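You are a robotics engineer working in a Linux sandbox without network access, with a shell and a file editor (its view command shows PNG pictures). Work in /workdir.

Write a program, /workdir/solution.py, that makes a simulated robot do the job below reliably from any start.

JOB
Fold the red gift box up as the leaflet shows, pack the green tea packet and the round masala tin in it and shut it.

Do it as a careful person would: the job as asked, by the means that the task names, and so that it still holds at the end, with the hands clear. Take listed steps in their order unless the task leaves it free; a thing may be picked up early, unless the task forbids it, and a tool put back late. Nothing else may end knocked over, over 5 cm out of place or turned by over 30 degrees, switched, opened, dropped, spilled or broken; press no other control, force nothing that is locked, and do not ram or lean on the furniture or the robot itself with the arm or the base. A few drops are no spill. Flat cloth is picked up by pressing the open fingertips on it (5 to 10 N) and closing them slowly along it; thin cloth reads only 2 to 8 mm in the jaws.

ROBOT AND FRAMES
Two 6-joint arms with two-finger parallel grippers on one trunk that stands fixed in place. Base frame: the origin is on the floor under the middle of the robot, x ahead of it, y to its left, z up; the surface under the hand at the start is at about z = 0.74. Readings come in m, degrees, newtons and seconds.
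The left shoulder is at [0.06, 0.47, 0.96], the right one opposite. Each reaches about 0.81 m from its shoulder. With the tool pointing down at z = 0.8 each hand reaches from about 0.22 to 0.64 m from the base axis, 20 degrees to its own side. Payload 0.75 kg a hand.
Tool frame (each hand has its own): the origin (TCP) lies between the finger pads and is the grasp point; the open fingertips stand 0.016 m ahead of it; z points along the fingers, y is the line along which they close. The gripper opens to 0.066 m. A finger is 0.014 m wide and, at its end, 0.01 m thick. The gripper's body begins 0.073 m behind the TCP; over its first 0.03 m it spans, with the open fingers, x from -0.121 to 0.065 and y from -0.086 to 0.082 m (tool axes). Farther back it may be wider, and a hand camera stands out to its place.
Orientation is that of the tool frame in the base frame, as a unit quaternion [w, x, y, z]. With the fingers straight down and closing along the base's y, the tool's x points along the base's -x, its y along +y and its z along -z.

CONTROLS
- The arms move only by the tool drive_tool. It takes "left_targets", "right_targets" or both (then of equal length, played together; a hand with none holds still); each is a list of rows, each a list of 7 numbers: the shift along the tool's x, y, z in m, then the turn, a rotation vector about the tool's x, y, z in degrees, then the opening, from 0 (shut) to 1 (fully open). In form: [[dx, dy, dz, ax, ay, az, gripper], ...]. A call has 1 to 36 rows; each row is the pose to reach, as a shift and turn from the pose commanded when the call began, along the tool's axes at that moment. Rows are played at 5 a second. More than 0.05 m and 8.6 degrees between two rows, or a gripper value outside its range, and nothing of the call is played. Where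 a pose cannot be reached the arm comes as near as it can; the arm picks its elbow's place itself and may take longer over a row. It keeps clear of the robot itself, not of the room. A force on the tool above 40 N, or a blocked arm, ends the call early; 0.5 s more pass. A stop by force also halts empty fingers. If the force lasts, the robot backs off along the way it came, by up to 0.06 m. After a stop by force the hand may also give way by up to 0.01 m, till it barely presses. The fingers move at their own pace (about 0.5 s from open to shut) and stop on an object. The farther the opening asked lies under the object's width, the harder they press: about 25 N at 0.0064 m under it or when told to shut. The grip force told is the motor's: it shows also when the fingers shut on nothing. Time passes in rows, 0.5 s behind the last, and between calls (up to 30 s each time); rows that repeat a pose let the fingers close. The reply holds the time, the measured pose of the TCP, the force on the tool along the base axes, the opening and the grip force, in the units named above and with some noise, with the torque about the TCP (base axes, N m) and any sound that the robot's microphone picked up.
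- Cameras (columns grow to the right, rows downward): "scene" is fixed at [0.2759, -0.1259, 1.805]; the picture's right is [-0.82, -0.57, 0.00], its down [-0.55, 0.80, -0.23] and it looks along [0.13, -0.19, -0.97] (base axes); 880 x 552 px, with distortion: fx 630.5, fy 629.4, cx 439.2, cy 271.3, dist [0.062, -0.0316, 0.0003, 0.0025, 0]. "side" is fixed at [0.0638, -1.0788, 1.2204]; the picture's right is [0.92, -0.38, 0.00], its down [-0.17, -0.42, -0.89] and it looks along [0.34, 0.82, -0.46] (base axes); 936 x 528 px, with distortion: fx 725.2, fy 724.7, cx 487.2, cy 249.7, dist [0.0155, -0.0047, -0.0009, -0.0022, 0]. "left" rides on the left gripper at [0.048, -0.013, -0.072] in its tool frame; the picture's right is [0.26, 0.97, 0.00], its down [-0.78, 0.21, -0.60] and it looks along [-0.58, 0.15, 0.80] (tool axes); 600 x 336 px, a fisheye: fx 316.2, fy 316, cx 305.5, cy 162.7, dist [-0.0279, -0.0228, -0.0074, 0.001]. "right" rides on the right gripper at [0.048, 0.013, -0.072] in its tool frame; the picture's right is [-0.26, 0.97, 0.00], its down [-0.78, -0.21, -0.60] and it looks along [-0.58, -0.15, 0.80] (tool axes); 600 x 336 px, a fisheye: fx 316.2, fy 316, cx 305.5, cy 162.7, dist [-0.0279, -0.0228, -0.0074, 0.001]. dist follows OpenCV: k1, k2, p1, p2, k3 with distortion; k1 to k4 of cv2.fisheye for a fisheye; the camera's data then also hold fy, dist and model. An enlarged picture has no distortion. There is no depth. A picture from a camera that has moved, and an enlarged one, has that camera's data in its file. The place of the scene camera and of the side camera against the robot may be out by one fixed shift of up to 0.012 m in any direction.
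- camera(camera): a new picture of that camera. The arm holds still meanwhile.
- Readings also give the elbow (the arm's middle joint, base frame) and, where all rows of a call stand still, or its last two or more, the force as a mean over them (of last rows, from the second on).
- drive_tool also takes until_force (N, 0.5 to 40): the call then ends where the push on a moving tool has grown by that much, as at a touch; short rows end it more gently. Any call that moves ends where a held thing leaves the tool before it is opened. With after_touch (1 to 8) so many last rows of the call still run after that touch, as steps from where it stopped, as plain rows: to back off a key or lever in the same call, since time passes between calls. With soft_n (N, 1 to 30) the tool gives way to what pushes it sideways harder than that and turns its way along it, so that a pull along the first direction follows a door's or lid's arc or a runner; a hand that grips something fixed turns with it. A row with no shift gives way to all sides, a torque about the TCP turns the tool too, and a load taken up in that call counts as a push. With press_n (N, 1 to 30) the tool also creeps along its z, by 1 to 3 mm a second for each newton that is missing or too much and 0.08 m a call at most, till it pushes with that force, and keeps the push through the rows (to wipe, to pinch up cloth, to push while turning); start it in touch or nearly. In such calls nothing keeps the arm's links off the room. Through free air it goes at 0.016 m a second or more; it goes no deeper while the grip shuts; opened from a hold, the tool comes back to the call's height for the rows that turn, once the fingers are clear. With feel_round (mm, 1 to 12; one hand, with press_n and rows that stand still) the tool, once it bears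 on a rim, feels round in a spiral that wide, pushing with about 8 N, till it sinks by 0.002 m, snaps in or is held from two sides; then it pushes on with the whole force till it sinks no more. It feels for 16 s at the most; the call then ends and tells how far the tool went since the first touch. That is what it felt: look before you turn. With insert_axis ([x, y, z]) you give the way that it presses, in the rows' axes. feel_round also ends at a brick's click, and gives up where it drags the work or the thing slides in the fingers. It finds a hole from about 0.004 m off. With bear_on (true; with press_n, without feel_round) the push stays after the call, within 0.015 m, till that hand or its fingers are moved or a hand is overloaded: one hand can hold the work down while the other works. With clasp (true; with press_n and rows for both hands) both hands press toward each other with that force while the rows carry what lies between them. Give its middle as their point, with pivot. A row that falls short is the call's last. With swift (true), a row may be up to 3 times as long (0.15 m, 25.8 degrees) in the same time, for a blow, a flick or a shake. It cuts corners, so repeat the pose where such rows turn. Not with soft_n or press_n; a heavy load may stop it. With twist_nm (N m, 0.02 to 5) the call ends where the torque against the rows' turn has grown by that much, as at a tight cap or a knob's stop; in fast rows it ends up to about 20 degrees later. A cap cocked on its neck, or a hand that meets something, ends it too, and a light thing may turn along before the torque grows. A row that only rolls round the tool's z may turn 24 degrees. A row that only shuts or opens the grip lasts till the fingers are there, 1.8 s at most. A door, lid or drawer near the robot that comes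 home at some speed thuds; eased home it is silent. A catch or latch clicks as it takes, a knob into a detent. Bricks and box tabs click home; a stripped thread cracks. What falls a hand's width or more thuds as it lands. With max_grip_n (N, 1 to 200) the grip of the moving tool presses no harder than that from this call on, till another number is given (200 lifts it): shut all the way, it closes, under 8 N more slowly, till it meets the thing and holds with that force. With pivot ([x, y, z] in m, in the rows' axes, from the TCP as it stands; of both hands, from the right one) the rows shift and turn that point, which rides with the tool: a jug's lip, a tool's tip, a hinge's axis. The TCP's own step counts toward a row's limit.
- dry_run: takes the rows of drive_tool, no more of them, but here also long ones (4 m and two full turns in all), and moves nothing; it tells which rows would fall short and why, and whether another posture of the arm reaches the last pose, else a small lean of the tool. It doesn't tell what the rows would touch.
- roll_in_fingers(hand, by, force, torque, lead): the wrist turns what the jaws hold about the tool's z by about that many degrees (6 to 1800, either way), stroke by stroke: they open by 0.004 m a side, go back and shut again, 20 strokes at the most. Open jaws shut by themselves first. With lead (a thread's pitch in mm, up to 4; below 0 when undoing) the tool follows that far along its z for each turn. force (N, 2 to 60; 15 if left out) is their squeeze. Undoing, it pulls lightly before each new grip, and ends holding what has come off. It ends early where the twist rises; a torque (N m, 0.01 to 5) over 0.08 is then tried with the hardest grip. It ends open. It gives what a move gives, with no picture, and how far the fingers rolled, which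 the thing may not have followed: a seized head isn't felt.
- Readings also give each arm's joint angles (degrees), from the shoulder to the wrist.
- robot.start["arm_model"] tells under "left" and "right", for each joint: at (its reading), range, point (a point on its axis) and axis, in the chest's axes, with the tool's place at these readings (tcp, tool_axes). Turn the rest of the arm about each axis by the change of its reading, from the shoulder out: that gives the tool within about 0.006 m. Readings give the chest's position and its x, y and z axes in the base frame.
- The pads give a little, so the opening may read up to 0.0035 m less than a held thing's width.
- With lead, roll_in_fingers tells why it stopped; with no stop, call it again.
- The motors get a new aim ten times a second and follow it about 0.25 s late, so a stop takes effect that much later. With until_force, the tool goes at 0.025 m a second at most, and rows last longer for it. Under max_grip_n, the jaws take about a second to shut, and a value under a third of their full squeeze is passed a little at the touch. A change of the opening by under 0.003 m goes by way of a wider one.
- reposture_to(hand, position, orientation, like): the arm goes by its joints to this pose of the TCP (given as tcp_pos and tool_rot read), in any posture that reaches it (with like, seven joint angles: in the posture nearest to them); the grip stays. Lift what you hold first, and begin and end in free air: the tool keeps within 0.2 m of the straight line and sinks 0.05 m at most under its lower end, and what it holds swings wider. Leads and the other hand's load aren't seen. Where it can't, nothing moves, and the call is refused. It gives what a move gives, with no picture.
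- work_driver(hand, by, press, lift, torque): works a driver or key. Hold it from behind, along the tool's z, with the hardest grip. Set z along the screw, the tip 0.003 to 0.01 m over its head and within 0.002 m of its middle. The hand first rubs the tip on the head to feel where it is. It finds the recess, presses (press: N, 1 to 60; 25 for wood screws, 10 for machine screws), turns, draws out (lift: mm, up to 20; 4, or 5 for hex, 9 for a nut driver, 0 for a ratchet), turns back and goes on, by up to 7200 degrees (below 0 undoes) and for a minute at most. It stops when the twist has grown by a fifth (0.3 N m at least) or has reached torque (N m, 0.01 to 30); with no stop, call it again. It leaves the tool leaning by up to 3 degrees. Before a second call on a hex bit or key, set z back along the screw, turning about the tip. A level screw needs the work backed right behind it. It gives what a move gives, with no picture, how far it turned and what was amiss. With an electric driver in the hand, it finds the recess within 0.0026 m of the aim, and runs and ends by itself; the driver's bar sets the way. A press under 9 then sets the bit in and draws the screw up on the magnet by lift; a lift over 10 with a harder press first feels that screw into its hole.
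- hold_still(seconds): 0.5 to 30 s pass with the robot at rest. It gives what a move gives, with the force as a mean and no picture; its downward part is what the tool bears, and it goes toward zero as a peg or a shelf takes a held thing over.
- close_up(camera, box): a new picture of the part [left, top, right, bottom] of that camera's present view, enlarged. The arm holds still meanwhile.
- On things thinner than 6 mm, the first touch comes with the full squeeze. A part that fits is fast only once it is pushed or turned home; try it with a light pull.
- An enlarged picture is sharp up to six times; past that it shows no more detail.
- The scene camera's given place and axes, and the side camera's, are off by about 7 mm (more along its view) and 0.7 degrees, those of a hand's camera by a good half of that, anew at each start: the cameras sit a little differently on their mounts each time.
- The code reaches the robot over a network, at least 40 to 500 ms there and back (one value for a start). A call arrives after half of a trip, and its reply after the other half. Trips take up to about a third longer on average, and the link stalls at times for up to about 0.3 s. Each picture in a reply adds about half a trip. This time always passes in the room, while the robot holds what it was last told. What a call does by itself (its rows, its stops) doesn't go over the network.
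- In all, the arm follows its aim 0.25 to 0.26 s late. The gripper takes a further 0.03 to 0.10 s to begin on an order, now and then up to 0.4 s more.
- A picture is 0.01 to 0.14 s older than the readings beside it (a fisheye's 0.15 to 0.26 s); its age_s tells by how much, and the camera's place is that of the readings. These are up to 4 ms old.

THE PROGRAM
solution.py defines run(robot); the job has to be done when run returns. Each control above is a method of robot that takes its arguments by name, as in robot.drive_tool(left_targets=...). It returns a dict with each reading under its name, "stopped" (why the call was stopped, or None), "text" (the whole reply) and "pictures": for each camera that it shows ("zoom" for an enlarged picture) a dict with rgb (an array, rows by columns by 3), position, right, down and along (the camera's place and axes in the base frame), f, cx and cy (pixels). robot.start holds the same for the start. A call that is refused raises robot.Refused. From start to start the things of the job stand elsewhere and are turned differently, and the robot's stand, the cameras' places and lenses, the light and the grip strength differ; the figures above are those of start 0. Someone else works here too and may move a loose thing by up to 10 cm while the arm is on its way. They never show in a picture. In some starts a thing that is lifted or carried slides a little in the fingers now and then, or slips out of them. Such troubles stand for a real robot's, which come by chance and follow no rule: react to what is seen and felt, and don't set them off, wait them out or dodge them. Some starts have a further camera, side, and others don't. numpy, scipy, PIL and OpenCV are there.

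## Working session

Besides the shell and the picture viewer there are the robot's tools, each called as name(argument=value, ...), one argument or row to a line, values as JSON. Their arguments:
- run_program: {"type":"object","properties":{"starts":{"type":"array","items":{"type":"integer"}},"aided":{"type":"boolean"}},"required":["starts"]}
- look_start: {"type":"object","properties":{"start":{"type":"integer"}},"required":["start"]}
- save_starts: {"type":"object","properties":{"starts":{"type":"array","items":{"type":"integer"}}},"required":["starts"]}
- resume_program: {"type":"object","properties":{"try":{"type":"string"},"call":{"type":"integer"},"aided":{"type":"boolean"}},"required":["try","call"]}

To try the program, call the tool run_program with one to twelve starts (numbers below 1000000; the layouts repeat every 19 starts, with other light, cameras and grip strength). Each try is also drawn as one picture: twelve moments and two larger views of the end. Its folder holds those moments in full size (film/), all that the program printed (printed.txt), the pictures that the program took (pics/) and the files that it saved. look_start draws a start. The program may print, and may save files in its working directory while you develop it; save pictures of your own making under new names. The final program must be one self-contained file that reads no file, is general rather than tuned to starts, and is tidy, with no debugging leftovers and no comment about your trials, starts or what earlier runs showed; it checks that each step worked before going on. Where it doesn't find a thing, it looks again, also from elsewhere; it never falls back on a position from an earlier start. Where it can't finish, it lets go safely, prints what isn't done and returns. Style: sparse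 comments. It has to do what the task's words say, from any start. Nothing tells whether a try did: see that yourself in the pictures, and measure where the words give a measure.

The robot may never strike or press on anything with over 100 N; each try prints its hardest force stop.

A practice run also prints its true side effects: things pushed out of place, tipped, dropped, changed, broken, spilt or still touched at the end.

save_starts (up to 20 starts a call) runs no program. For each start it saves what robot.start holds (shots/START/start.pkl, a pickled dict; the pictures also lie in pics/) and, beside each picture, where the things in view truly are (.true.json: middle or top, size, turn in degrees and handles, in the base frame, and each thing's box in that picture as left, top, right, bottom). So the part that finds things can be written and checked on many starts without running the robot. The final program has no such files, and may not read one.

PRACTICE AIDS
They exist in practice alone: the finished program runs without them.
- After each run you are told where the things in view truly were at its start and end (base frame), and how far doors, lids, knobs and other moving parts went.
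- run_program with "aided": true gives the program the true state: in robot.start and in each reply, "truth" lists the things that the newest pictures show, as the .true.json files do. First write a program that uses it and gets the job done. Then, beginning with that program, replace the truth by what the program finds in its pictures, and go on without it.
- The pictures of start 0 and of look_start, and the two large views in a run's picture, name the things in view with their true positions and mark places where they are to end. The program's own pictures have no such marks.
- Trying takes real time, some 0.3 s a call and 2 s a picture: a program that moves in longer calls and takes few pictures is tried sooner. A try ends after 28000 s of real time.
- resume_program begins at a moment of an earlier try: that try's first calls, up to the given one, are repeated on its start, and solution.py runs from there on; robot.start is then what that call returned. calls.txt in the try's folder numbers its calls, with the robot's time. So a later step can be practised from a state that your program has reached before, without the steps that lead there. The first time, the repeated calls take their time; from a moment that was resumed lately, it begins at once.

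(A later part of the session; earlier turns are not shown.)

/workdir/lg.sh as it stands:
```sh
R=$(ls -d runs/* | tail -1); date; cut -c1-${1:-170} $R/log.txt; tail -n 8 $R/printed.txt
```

resume_program(
  try="035_start16",
  call=113,
  aided=true,
)

```text
start 16: the program ran to its end; ended at 354 s after 86 calls; force stops 0; side effects: tea mailer right side is still touched; tea mailer right inner is still touched; tea mailer left side is still touched; picture: runs/041_start16/film.png
truly, at the start (base frame, m): red gift box middle [0.384, -0.132, 0.747], turned -90.0 degrees; green tea packet middle [0.448, 0.246, 0.754], turned 20.0 degrees; red gift box inside top [0.388, -0.132, 0.748], turned -90.0 degrees; round masala tin middle [0.346, 0.259, 0.754], turned 31.0 degrees; red gift box front wall middle [0.299, -0.132, 0.747], turned to 0.0 degrees (shut 90.0, open 0.0); red gift box right front ear middle [0.301, -0.24, 0.747], turned to -0.0 degrees (shut 90.0, open 0.0); red gift box left front ear middle [0.301, -0.024, 0.747], turned to -0.0 degrees (shut 90.0, open 0.0); red gift box left inner wall middle [0.384, 0.045, 0.747], turned to -0.0 degrees (shut 90.0, open 0.0); red gift box right outer wall middle [0.384, -0.247, 0.747], turned to 0.0 degrees (shut 90.0, open 0.0); red gift box left outer wall middle [0.384, -0.017, 0.747], turned to 0.0 degrees (shut 90.0, open 0.0); grey work board middle [0.457, -0.132, 0.743], turned -90.0 degrees; red gift box back wall middle [0.469, -0.132, 0.747], turned to -0.0 degrees (shut 90.0, open 0.0); red gift box left wall top middle [0.384, 0.014, 0.747], turned to -0.0 degrees (shut 90.0, open 0.0); red gift box right wall top middle [0.384, -0.278, 0.747], turned to -0.0 degrees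 (shut 90.0, open 0.0); red gift box right back ear middle [0.467, -0.24, 0.747], turned to 0.0 degrees (shut 90.0, open 0.0); red gift box left back ear middle [0.467, -0.024, 0.747], turned to 0.0 degrees (shut 90.0, open 0.0)
truly, at the end (base frame, m): red gift box middle [0.361, -0.144, 0.747], turned -102.0 degrees; green tea packet middle [0.448, 0.246, 0.754], turned 19.0 degrees; red gift box inside top [0.365, -0.145, 0.748], turned -102.0 degrees; round masala tin middle [0.346, 0.259, 0.754], turned 31.0 degrees; red gift box right inner wall middle [0.344, -0.223, 0.778], turned to 107.3 degrees (shut 90.0, open 0.0); red gift box right outer wall middle [0.343, -0.228, 0.776], turned to 90.2 degrees (shut 90.0, open 0.0); red gift box left outer wall middle [0.386, -0.032, 0.747], turned to 0.1 degrees (shut 90.0, open 0.0); red gift box right wall top middle [0.343, -0.225, 0.806], turned to 72.0 degrees (shut 90.0, open 0.0); red gift box right front ear middle [0.31, -0.218, 0.777], turned to 89.8 degrees (shut 90.0, open 0.0); red gift box left wall top middle [0.393, -0.001, 0.747], turned to 0.6 degrees (shut 90.0, open 0.0); red gift box right back ear middle [0.377, -0.233, 0.777], turned to 89.8 degrees (shut 90.0, open 0.0); red gift box left inner wall middle [0.4, 0.029, 0.747], turned to 0.0 degrees (shut 90.0, open 0.0); red gift box left back ear middle [0.444, -0.052, 0.774], turned to -3.5 degrees (shut 90.0, open 0.0); red gift box left front ear middle [0.325, -0.025, 0.774], turned to -5.1 degrees (shut 90.0, open 0.0); red gift box front wall middle [0.304, -0.131, 0.776], turned to 83.5 degrees (shut 90.0, open 0.0); red gift box back wall middle [0.419, -0.157, 0.776], turned to 83.2 degrees (shut 90.0, open 0.0)
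truly, parts that move: red gift box front wall turns from 90 (shut) to 0 (open) degrees: 0 at the start, 0 to 88.1 on the way, 83.5 at the end; red gift box right front ear turns from 90 (shut) to 0 (open) degrees: -0 at the start, -5.2 to 135 on the way, 89.8 at the end; red gift box left front ear turns from 90 (shut) to 0 (open) degrees: -0 at the start, -5.2 to -0 on the way, -5.1 at the end; red gift box left inner wall turns from 90 (shut) to 0 (open) degrees: -0 at the start, -0 to 0.1 on the way, 0 at the end; red gift box right outer wall turns from 90 (shut) to 0 (open) degrees: 0 at the start, -0.2 to 90.9 on the way, 90.2 at the end; red gift box left outer wall turns from 90 (shut) to 0 (open) degrees: 0 at the start, 0 to 0.5 on the way, 0.1 at the end; red gift box back wall turns from 90 (shut) to 0 (open) degrees: -0 at the start, -0 to 84.5 on the way, 83.2 at the end; red gift box left wall top turns from 90 (shut) to 0 (open) degrees: -0 at the start, -0 to 0.6 on the way, 0.6 at the end
```

```bash
cd /workdir && sh lg.sh 220 | sed 's/lbe=-[0-9] lfe=-[56] //; s/, 0.747\] yaw//; s/ tilt 0//'; tail -n 1 $(ls -d runs/* | tail -1)/calls.txt
```

```text
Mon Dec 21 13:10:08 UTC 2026
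0 box [0.358, -0.144 -103.0
behind t 208.9 e [-1.2 -0.4  0.3] F [-3.4 -2.3  4. ] w 0.3 26N box [0.358, -0.144 -103.0
137 t 213.2 e [-0.  -1.3 -1.3] F [-2.9 -3.   3.9] w 0.3 26N bw=84 fw=86 rbe=140 rfe=-5 box [0.358, -0.144 -103.0
held t 218.9 e [ 0.6 -0.6 -1.5] F [-1.7 -3.1  2.8] w 0.3 25N bw=84 fw=86 rbe=141 rfe=-5 box [0.358, -0.144 -103.0
back 120 t 220.0 e [-1.3  1.2 -1.3] F [1.4 1.3 2.9] w 0.3 26N bw=84 rbe=123 rfe=-5 box [0.358, -0.144 -103.0
back 100 t 221.1 e [-0.1 -0.1 -1.1] F [2.  2.1 2.5] w 0.3 26N bw=83 rbe=101 rfe=-5 box [0.358, -0.144 -103.0
back 85 t 222.2 e [-0.6 -0.4 -0.5] F [1.7 2.3 1.5] w 0.3 25N bw=83 rbe=84 rfe=-5 box [0.358, -0.144 -103.0
back 60 t 223.5 e [-2.   0.1 -0.7] F [-3.7  0.   2.1] w 0.3 26N rbe=82 rfe=-5 box [0.358, -0.144 -103.0
free t 225.2 e [ 1.3  0.3 -0.1] F [ 2.4  0.4 -5.9] w 0.3 25N rbe=82 rfe=-5 box [0.358, -0.144 -103.0
over t 230.7 e [0.9 0.5 1.7] F [1.6 0.1 2. ] w 30.4 0N rbe=82 rfe=-5 box [0.358, -0.144 -103.0
around t 232.0 e [-0.9  0.8  0.5] F [0.3 1.9 2.5] w 30.4 0N fw=86 rbe=82 rfe=-5 box [0.358, -0.144 -103.0
shut t 233.9 e [-0.5 -1.  -1.1] F [-0.2  0.5  2.9] w 0.4 32N fw=86 rbe=82 rfe=-4 box [0.358, -0.144 -103.0
45 t 236.5 e [-1.8 -0.6 -0.5] F [-3.5 -2.3  0.9] w 0.4 33N fw=84 rbe=82 rfe=44 box [0.358, -0.144 -103.0
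90 t 239.0 e [-1.9 -1.9 -1.5] F [-4.7 -6.9  3.7] w 0.4 32N fw=84 rbe=82 rfe=90 box [0.359, -0.144 -103.0
135 t 241.5 e [-0.9 -2.8 -0.6] F [-3.4 -5.2  1. ] w 0.4 32N bw=83 fw=84 rbe=82 rfe=135 box [0.359, -0.144 -103.0
held t 247.2 e [-0.8 -2.4 -0.5] F [-3.2 -6.   3. ] w 0.4 33N bw=83 fw=84 rbe=82 rfe=135 box [0.359, -0.144 -103.0
88 t 250.3 e [-1.4 -1.1 -0.5] F [ 0.5 -1.1  2.8] w 0.4 33N fw=88 rbe=82 rfe=82 box [0.359, -0.144 -103.0
free t 253.0 e [-0.   0.3 -1.3] F [-0.4 -0.3 -3.7] w 23.4 0N fw=88 rbe=82 rfe=79 box [0.359, -0.144 -103.0
ears fw=88 rbe=82 rfe=79 box [0.359, -0.144 -103.0
settled [ 0.15 -0.19  0.07 -0.36  0.    0.  ] t 259.8 e [-0.4 -0.6  1.1] F [ 3.8  1.1 -4.3] w 65.9 0N rbe=82 rfe=79 box [0.359, -0.144 -103.0
closed ['1.18', '0.76', '0.63', '-0.58'] t 265.9 e [-1.   0.6  0.8] F [ 4.1  3.5 11.5] w 58.9 6N rbe=82 rfe=79 box [0.359, -0.144 -103.0
lean 24 w 58 t 268.1 e [-1.4 -2.4 -0.8] F [-8.2 -9.4 21.9] w 57.0 6N rbe=82 rfe=79 riw=16 rwt=11 box [0.359, -0.144 -103.0
held t 272.8 e [-0.6 -2.1 -0.7] F [-5.4 -7.9 20.8] w 57.3 6N rbe=82 rfe=79 riw=17 rwt=11 box [0.36, -0.144 -103.0
away t 275.6 e [0.7 0.2 1.5] F [ 0.3 -0.9 -3. ] w 65.8 0N rbe=82 rfe=79 riw=3 box [0.36, -0.144 -103.0
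settled [-0.04 -0.06  0.12  0.17 -0.19 -0.29] t 282.1 e [-0.4 -0.4  0.5] F [-2.9 -3.   1.1] w 65.8 0N rbe=82 rfe=78 riw=3 box [0.36, -0.144 -103.0
closed [] t 285.5 e [ 0.6 -0.2 -0.3] F [-1.5 -3.2 20.4] w 64.0 10N rbe=82 rfe=78 riw=4 box [0.36, -0.144 -103.0
lean 23 w 62 t 287.9 e [ 0.4 -2.2 -1. ] F [ -5.8 -10.2  22.8] w 62.1 9N rbe=82 rfe=78 riw=20 rwt=11 box [0.36, -0.144 -103.0
held t 292.6 e [ 0.7 -2.  -1. ] F [-4.1 -8.3 23.4] w 61.8 8N rbe=82 rfe=78 riw=21 rwt=9 box [0.36, -0.144 -103.0
away t 295.4 e [-1.   0.4 -0.1] F [ 0.5 -1.1 -3.9] w 65.0 0N rbe=82 rfe=78 riw=6 box [0.36, -0.144 -103.0
settled [-0.01 -0.02  0.04  0.05 -0.06 -0.09] t 299.2 e [-0.6 -0.2 -0.2] F [0.3 0.3 2. ] w 65.0 0N rbe=82 rfe=78 riw=6 box [0.36, -0.144 -103.0
closed [] t 303.1 e [-0.3 -0.6 -0.2] F [-2.7 -3.2 16.1] w 61.3 9N rbe=82 rfe=78 riw=7 box [0.36, -0.144 -103.0
lean 24 w 59 t 305.5 e [ 0.1 -1.6  0.3] F [-5.2 -6.7 15.1] w 59.3 7N rbe=82 rfe=78 riw=24 rwt=10 box [0.36, -0.144 -103.0
held t 310.2 e [ 0.6 -1.5  0.3] F [-5.  -6.9 14.1] w 58.8 7N rbe=82 rfe=78 riw=26 rwt=9 box [0.36, -0.144 -103.0
away t 313.0 e [-1.   0.1  1. ] F [-0.3 -0.7 -3.4] w 65.8 0N rbe=82 rfe=78 riw=10 box [0.36, -0.144 -103.0
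at edge bw=82 fw=88 riw=10 box [0.36, -0.144 -103.0
48 39 t 329.2 e [-1.7 -1.1  0.5] F [-4.3 -3.6  0.2] w 49.5 0N rbe=82 rfe=81 riw=25 row=48 rwt=12 box [0.361, -0.144, 0.748] yaw -103.0 tilt 1
62 42 t 331.7 e [-1.2 -0.4  1.4] F [-3.2 -5.5  0.3] w 49.5 0N rbe=85 rfe=85 riw=21 row=67 rwt=9 box [0.361, -0.144 -103.0
73 48 t 334.0 e [-1.4 -0.1  1.1] F [-3.8 -5.6  0.5] w 49.5 0N rbe=88 rfe=88 riw=20 row=82 rwt=8 box [0.361, -0.144 -103.0
79 60 t 336.1 e [-0.8 -0.2  1.4] F [-4.4 -4.8  0.7] w 49.5 0N rbe=90 rfe=90 riw=25 row=90 rwt=12 box [0.361, -0.144 -103.0
82 75 t 338.0 e [-1.   0.1  1.6] F [-2.9 -5.3  1.2] w 49.5 0N fw=82 rbe=91 rfe=90 riw=34 row=90 rwt=27 box [0.361, -0.144 -103.0
84 88 t 339.7 e [-0.8 -0.3  1.6] F [-4.2 -4.3  1.7] w 49.5 0N fw=82 rbe=92 rfe=93 riw=36 row=91 rwt=42 box [0.361, -0.144 -103.0
 fw=82 rbe=92 rfe=93 riw=36 row=91 rwt=42 box [0.361, -0.144 -103.0
86 98 t 341.5 e [-1.3  0.5  2.1] F [-4.4 -5.2  2.2] w 49.5 0N fw=82 rbe=93 rfe=93 riw=35 row=91 rwt=54 box [0.361, -0.144 -103.0
86 110 t 343.0 e [0.1 1.9 2. ] F [1.  0.1 2.6] w 49.8 0N fw=82 rbe=93 rfe=92 riw=39 row=90 rwt=63 box [0.361, -0.144 -103.0
87 122 t 344.5 e [-0.1  2.4  3.3] F [1.4 1.7 4. ] w 49.7 0N fw=82 rbe=94 rfe=92 riw=45 row=90 rwt=68 box [0.361, -0.144 -103.0
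88 135 t 346.0 e [-1.   2.4  2.7] F [ 0.6 -1.6  3.2] w 39.7 0N bw=82 fw=82 rbe=89 rfe=89 riw=56 row=88 rwt=73 box [0.361, -0.144 -103.0
89 150 t 347.7 e [-1.   2.1  2.8] F [-0.8  1.   2.2] w 27.9 1N bw=82 fw=83 rbe=91 rfe=90 riw=70 row=90 rwt=74 box [0.361, -0.144 -103.0
90 165 t 349.0 e [-0.2  0.3  3.5] F [0.9 0.6 4.2] w 17.4 2N bw=83 fw=84 rbe=93 rfe=92 riw=84 row=91 rwt=79 box [0.361, -0.144 -103.0
  HALT stopped in row 3 (right hand): the held thing left the tool; the commanded pose is now the measured one []
90 180 t 350.6 e [0. 0. 0.] F [ 1.7  0.4 -0.2] w 11.2 0N bw=83 fw=84 rbe=89 rfe=89 riw=104 row=90 rwt=71 box [0.361, -0.144 -102.0
held t 353.3 e [ 0.2 -0.3 -0. ] F [ 0.4  1.  -0.1] w 7.2 2N bw=83 fw=84 rbe=90 rfe=90 riw=107 row=90 rwt=72 box [0.361, -0.144 -102.0
 bw=83 fw=84 rbe=90 rfe=90 riw=107 row=90 rwt=72 box [0.361, -0.144 -102.0
199 353.5 s close_up
```

```bash
cd /workdir && ls && cat mk.sh lg.sh && wc -l src/*
```

```text
an1.py
an2.py
an3.py
an4.py
e1.py
e10.py
e11.py
e12.py
e13.py
e14.py
e15.py
e16.py
e17.py
e18.py
e19.py
e2.py
e20.py
e21.py
e22.py
e23.py
e24.py
e25.py
e26.py
e27.py
e28.py
e29.py
e3.py
e30.py
e31.py
e4.py
e5.py
e6.py
e7.py
e8.py
e9.py
fits.pkl
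kin.py
lg.sh
lib0.py
loc.py
log.txt
mk.sh
montage.py
pics
rect.py
runs
shots
solution.py
src
start0
t1.py
t2.py
t3.py
t4.py
t5.py
t6.py
v
vis.py
cat src/[a-y]_*.py src/z_dev.py $1 > solution.py
R=$(ls -d runs/* | tail -1); date; cut -c1-${1:-170} $R/log.txt; tail -n 8 $R/printed.txt
  247 src/a_motion.py
   87 src/b_shapes.py
  147 src/z_dev.py
  481 total
```

```bash
cd /workdir && cat src/a_motion.py src/b_shapes.py
```

```text
import re

import cv2
import numpy as np
from scipy.ndimage import map_coordinates
from scipy.optimize import least_squares
from scipy.spatial.transform import Rotation as Rot

X, Y, Z = np.eye(3)
DOWN = np.diag([-1.0, 1.0, -1.0])
HANDS = ("left", "right")
JOINTS = [0, 1, 3, 4, 5, 6]
TIP = 0.016
OPEN = 0.066
CROOK = np.arctan2(0.0596, 0.3)
STIFF = np.array([50.0, 280.0, 240.0, 30.0, 40.0, 12.0])
PLAY = np.radians([0.3, 0.23, 0.3, 0.19, 0.15, 0.28])
LOADED_PLAY = np.radians([0, 0.055, 0.03, 0, 0, 0])
SAG = np.radians([0, 0.13, 0.13, 0.67, 0.33, 0])


class Trouble(Exception):
    pass


def unit(v):
    v = np.asarray(v, float)
    return v / np.linalg.norm(v)


def spin(axis, angle):
    x, y, z = axis
    K = np.array([[0, -z, y], [z, 0, -x], [-y, x, 0]])
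    return np.eye(3) + np.sin(angle) * K + (1 - np.cos(angle)) * K @ K


def rot(axis, degrees):
    return spin(unit(axis), np.radians(degrees))


def exp(v):
    n = np.linalg.norm(v)
    return spin(np.asarray(v) / n, n) if n > 1e-12 else np.eye(3)


def log(R):
    v = np.array([R[2, 1] - R[1, 2], R[0, 2] - R[2, 0], R[1, 0] - R[0, 1]]) / 2
    s, c = np.linalg.norm(v), (np.trace(R) - 1) / 2
    if c < -0.9:
        return Rot.from_matrix(R).as_rotvec()
    return v * (np.arctan2(s, c) / s) if s > 1e-12 else v


def frame(z, y):
    z = unit(z)
    y = unit(np.asarray(y, float) - z * (np.asarray(y, float) @ z))
    return np.c_[np.cross(y, z), y, z]


def about(axis, angle):
    c, s = np.cos(angle), np.sin(angle)
    i, j = (axis + 1) % 3, (axis + 2) % 3
    R = np.zeros(np.shape(angle) + (3, 3))
    R[..., axis, axis], R[..., i, i], R[..., j, j], R[..., j, i], R[..., i, j] = 1, c, c, s, -s
    return R


def wrap(angle):
    return (angle + np.pi) % (2 * np.pi) - np.pi


class Arm:
    """Kinematics of one arm. Poses are those of the point between the fingertips."""

    def __init__(self, start, hand):
        m = start["arm_model"][hand]
        self.hand = hand
        P = np.array(m["point"])[JOINTS] @ np.array(start["chest axes"]) + start["chest position"]
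        self.shoulder = P[1]
        self.upper, self.fore = np.linalg.norm(P[2] - P[1]), np.linalg.norm(P[4] - P[2])
        self.reach = np.linalg.norm(np.array(m["tcp"]) - m["point"][5]) + TIP
        self.sign = np.where([1, 0, 0, 1, 0, 1], np.sign(m["axis"][0][2]), 1)
        self.limits = np.radians(m["range"])[JOINTS] + np.radians([1.0, -1.0])
        self.offset = np.zeros(6)
        self.bias = np.zeros(6)
        self.read(start)
        self.sync()
        self.grip = self.width

    def links(self, q):
        R, p, P, A = np.eye(3), self.shoulder, [], []
        bones = (0 * Z, self.upper * (np.sin(CROOK) * X + np.cos(CROOK) * Z), self.fore * Z, 0 * Z, 0 * Z, self.reach * Z)
        for axis, angle, bone in zip((2, 1, 1, 2, 1, 2), q, bones):
            R = R @ about(axis, angle)
            P.append(p)
            A.append(R[:, axis])
            p = p + R @ bone
        return p, R, np.array(P), np.array(A)

    def fk(self, q):
        return self.links(q)[:2]

    def ik(self, p, R, flip=False):
        """Joint angles for any number of poses, and how far each lies inside the arm's range (radians)."""
        w = p - self.reach * R[..., 2] - self.shoulder
        r, a, b = np.hypot(w[..., 0], w[..., 1]), self.upper, self.fore
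        c = (r * r + w[..., 2] ** 2 - a * a - b * b) / (2 * a * b)
        bend = np.arccos(np.clip(c, -1, 1))
        yaw = np.arctan2(w[..., 1], w[..., 0])
        lift = np.arctan2(r, w[..., 2]) - np.arctan2(b * np.sin(bend), a + b * np.cos(bend))
        M = about(1, -lift - bend) @ about(2, -yaw) @ R
        s = np.where(flip, -1, 1)
        q = np.stack([yaw, lift - CROOK, bend + CROOK, np.arctan2(s * M[..., 1, 2], s * M[..., 0, 2]),
                      s * np.arccos(np.clip(M[..., 2, 2], -1, 1)), np.arctan2(s * M[..., 2, 1], -s * M[..., 2, 0])], -1)
        room = np.minimum(q - self.limits[:, 0], self.limits[:, 1] - q).min(-1)
        return q, np.minimum(room, (0.97 - c) * 2)

    def nearest(self, p, R, q):
        both, room = self.ik(np.array([p, p]), np.array([R, R]), np.array([False, True]))
        k = np.abs(both - q).sum(1).argmin()
        return both[k], room[k]

    def read(self, reply):
        h = self.hand
        w, x, y, z = reply[h + "_tool_rot"]
        R = Rot.from_quat([x, y, z, w]).as_matrix()
        self.told = (np.array(reply[h + "_tcp_pos"]) + TIP * R[:, 2], R)
        q = np.radians(reply[h + "_joint angles"])[JOINTS] * self.sign
        fine = self.nearest(*self.told, q)[0]
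        self.q = fine if np.abs(fine - q).max() < 0.02 else q
        self.width = reply[h + "_grip_width"]
        self.squeeze = reply[h + "_grip_force"]
        self.force = np.array(reply[h + "_ft_force"])

    def sync(self, cmd=None):
        self.cmd = cmd or self.told
        self.aim = self.q + self.offset
        self.way = np.zeros(6)
        self.push = np.zeros(3)

    def pose(self):
        return self.fk(self.q + self.offset)

    def goal(self):
        return self.fk(self.aim)

    def plan(self, points, step, turn):
        """Joint rows along straight lines through (place, orientation, opening, push) points."""
        (p0, R0), g0, f0, q, rows = self.goal(), self.grip, self.push, self.aim, []
        for point in points:
            p, R, g, f = (*point, None, None, None)[:4]
            f = f0 if f is None else np.asarray(f, float)
            p = p0 if p is None else np.asarray(p, float)
            R = R0 if R is None else R
            g = g0 if g is None else g
            r = log(R0.T @ R)
            n = int(np.ceil(max(np.linalg.norm(p - p0) / step, np.degrees(np.linalg.norm(r)) / turn, 1) - 1e-3))
            for t in np.arange(1, n + 1) / n:
                last, (q, room) = q, self.nearest(p0 + (p - p0) * t, R0 @ exp(r * t), q)
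                if room < -0.01 or np.abs(q - last).max() > 1:
                    raise Trouble("the %s hand can't reach %s" % (self.hand, np.round(p0 + (p - p0) * t, 3)))
                rows.append((q, g0 + (g - g0) * t, f0 + (f - f0) * t))
            p0, R0, g0, f0 = p, R, g, f
        return rows

    def lead(self, q):
        """The command that brings the joints to q against their friction."""
        self.way = np.clip(self.way + (q - self.aim) / np.radians(0.04), -1, 1)
        self.aim = q
        p, R, P, axes = self.links(q)
        give = np.cross(axes, p - P) @ self.push / STIFF
        masses = (((P[1] + P[2]) / 2, 2), (P[2] + 0.55 * (P[4] - P[2]), 4), (P[4] + R @ [-0.012, 0, 0.075], 6))
        load = sum(-9.81 * np.cross(axes, c - P)[:, 2] * (np.arange(6) < n) for c, n in masses)
        return self.fk(q - self.offset + self.bias + (PLAY + LOADED_PLAY * np.abs(load)) * self.way - SAG * load + give)


class Body:
    def __init__(self, robot):
        self.robot = robot
        self.arm = {h: Arm(robot.start, h) for h in HANDS}
        self.reply = robot.start

    def move(self, step=0.035, turn=6.5, limit=None, **points):
        return self.play({h: self.arm[h].plan(p, step, turn) for h, p in points.items()}, limit)

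    def play(self, rows, limit=None):
        n, i = max(map(len, rows.values())), 0
        while i < n:
            args, last = {h + "_targets": [] for h in rows}, {}
            base = {h: self.arm[h].cmd for h in rows}
            for _ in range(min(36, n - i)):
                wide = False
                for h in rows:
                    arm, (p0, R0) = self.arm[h], base[h]
                    q, arm.grip, arm.push = rows[h][min(i, len(rows[h]) - 1)]
                    p, R = arm.cmd = arm.lead(q)
                    shift = R0.T @ (p - TIP * R[:, 2] - p0 + TIP * R0[:, 2])
                    angle = np.degrees(log(R0.T @ R))
                    wide |= np.linalg.norm(angle) > 150
                    args[h + "_targets"].append([*map(float, shift), *map(float, angle), float(np.clip(arm.grip / OPEN, 0, 1))])
                i += 1
                if wide:
                    break
            if limit:
                args["max_grip_n"] = limit
            self.take(self.robot.drive_tool(**args))
            text = self.reply["text"]
            short = [h for h in rows if h + " hand out of reach" in text]
            if self.reply["stopped"] or short:
                note("  HALT", self.reply["stopped"], re.findall(r".* out of reach.*", text))
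                for h in rows if self.reply["stopped"] else short:
                    self.arm[h].sync()
                return False
        return True

    def repose(self, hand, q):
        arm = self.arm[hand]
        p, R = arm.fk(q - arm.offset)
        x, y, z, w = Rot.from_matrix(R).as_quat()
        like = np.insert(np.degrees((q - arm.offset) * arm.sign), 2, 0)
        self.take(self.robot.reposture_to(hand=hand, position=(p - TIP * R[:, 2]).tolist(), orientation=[w, x, y, z], like=like.tolist()))
        arm.sync((p, R))
        arm.aim = q

    def take(self, reply):
        self.reply = reply
        for arm in self.arm.values():
            arm.read(reply)

    def settle(self, *hands, tol=0.0008, tries=3):
        """Work the last millimetres off; only for hands that are in free air."""
        for _ in range(tries):
            rows = {}
            for h in hands:
                arm = self.arm[h]
                (p, R), (a, A) = arm.pose(), arm.goal()
                if np.linalg.norm(p - a) < tol and np.linalg.norm(log(R @ A.T)) < tol / 0.15:
                    continue
                e = arm.aim - arm.q - arm.offset
                big = np.abs(e) > np.radians(0.03)
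                onward = big & (e * arm.way > 0) & (np.abs(arm.way) > 0.9)
                arm.bias = np.clip(arm.bias + np.where(onward, e, 0), -0.03, 0.03)
                arm.way = np.where(big, np.sign(e), arm.way)
                rows[h] = [(arm.aim, arm.grip, arm.push)]
            if not rows:
                break
            self.play(rows)


def V(*values):
    return np.array(values, float)


def sind(degrees):
    return np.sin(np.radians(degrees))


def cosd(degrees):
    return np.cos(np.radians(degrees))


def aimed(z, x):
    z = unit(z)
    return frame(z, np.cross(z, x))


def both_halves(half):
    return half + [(-x, y) for x, y in reversed(half) if x]


def blank():
    """Panels of the blank in mm, x to the right and y toward the lid: parent, a point of the crease, way out, outline."""
    ear = [(83.3, 58), (132, 58), (135.2, 62), (135.2, 96), (111, 110.5), (83.3, 112)]
    wing = [(77.7, 116), (86, 117), (95, 121.5), (102, 127), (116.7, 143.5), (127.5, 162), (127.5, 200.5), (77.7, 219.5)]
    panels = {
        "base": (None, (0, 0), (0, 0), both_halves([(86, -56), (86, 56)])),
        "front": ("base", (0, -56), (0, -1), both_halves([(0, -103.5), (5, -105), (8.7, -108.5), (10, -113.5), (83.3, -113.5), (83.3, -56)])),
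        "back": ("base", (0, 56), (0, 1), both_halves([(83.3, 56), (83.3, 114)])),
        "lid": ("back", (0, 114), (0, 1), both_halves([(77.7, 114), (77.7, 223)])),
        "tuck": ("lid", (0, 223), (0, 1), both_halves([(73.5, 223), (73.5, 255), (72, 263), (67.5, 270), (60, 274.3), (52, 275.5)])),
    }
    for s in (1, -1):
        for name, parent, at, outline in (
            ("front ear", "front", 83.3, [(x, -y) for x, y in ear]),
            ("back ear", "back", 83.3, ear),
            ("wing", "lid", 77.7, wing),
            ("outer", "base", 86, [(86, -56), (143.9, -56), (143.9, 56), (86, 56)]),
            ("rim", ("outer", s), 143.9, [(143.9, -53.5), (148.7, -53.5), (148.7, 53.5), (143.9, 53.5)]),
            ("inner", ("rim", s), 148.7, [(148.7, -53.3), (205.3, -50.5), (205.3, 50.5), (148.7, 53.3)]),
        ):
            panels[name, s] = (parent, (s * at, 0), (s, 0), [(s * x, y) for x, y in outline])
    return panels


PANELS = blank()


def unfold(angles):
    """For each panel the turn and shift that take it from the flat blank to its place."""
    placed = {}
    for name, (parent, at, out, _) in PANELS.items():
        R, t = placed.get(parent, (np.eye(3), np.zeros(3)))
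        S = rot(np.cross(V(*out, 0), Z), angles[name]) if angles.get(name) else np.eye(3)
        placed[name] = R @ S, t + R @ (V(*at, 1) - S @ V(*at, 1))
    return placed


def strew(outline, gap):
    outline = np.array(outline, np.float32)
    rim = [a + (b - a) * t for a, b in zip(outline, np.roll(outline, -1, 0)) for t in np.arange(0, 1, gap / np.linalg.norm(b - a))]
    low, high = outline.min(0), outline.max(0)
    grid = [(x, y) for x in np.arange(low[0], high[0], 1.5 * gap) for y in np.arange(low[1], high[1], 1.5 * gap)]
    return np.insert(np.array(rim + [g for g in grid if cv2.pointPolygonTest(outline, g, True) > gap / 2]), 2, 1, 1)


DOTS = {name: strew(panel[3], 8) for name, panel in PANELS.items()}


def gripper(opening):
    """The gripper as blocks in mm (low corner, high corner), from the point between the fingertips."""
    h = opening / 2
    return V([(-7, h, -32), (7, h + 10, 0)], [(-7, -h - 10, -32), (7, -h, 0)],
             [(-19, h, -89), (15, h + 23, -32)], [(-19, -h - 23, -89), (15, -h, -32)],
             [(-22, -86, -119), (22, 86, -89)], [(22, -25, -110), (65, 25, -80)],
             [(-121, -25, -135), (-22, 25, -89)], [(-45, -40, -240), (40, 40, -119)])


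def gap_to(blocks, points):
    d = np.maximum(blocks[:, None, 0] - points, points - blocks[:, None, 1])
    return np.linalg.norm(np.maximum(d, 0), axis=-1) + np.minimum(d.max(-1), 0)


def corners(blocks):
    return np.array([[b[i, 0], b[j, 1], b[k, 2]] for b in blocks for i in (0, 1) for j in (0, 1) for k in (0, 1)])
```

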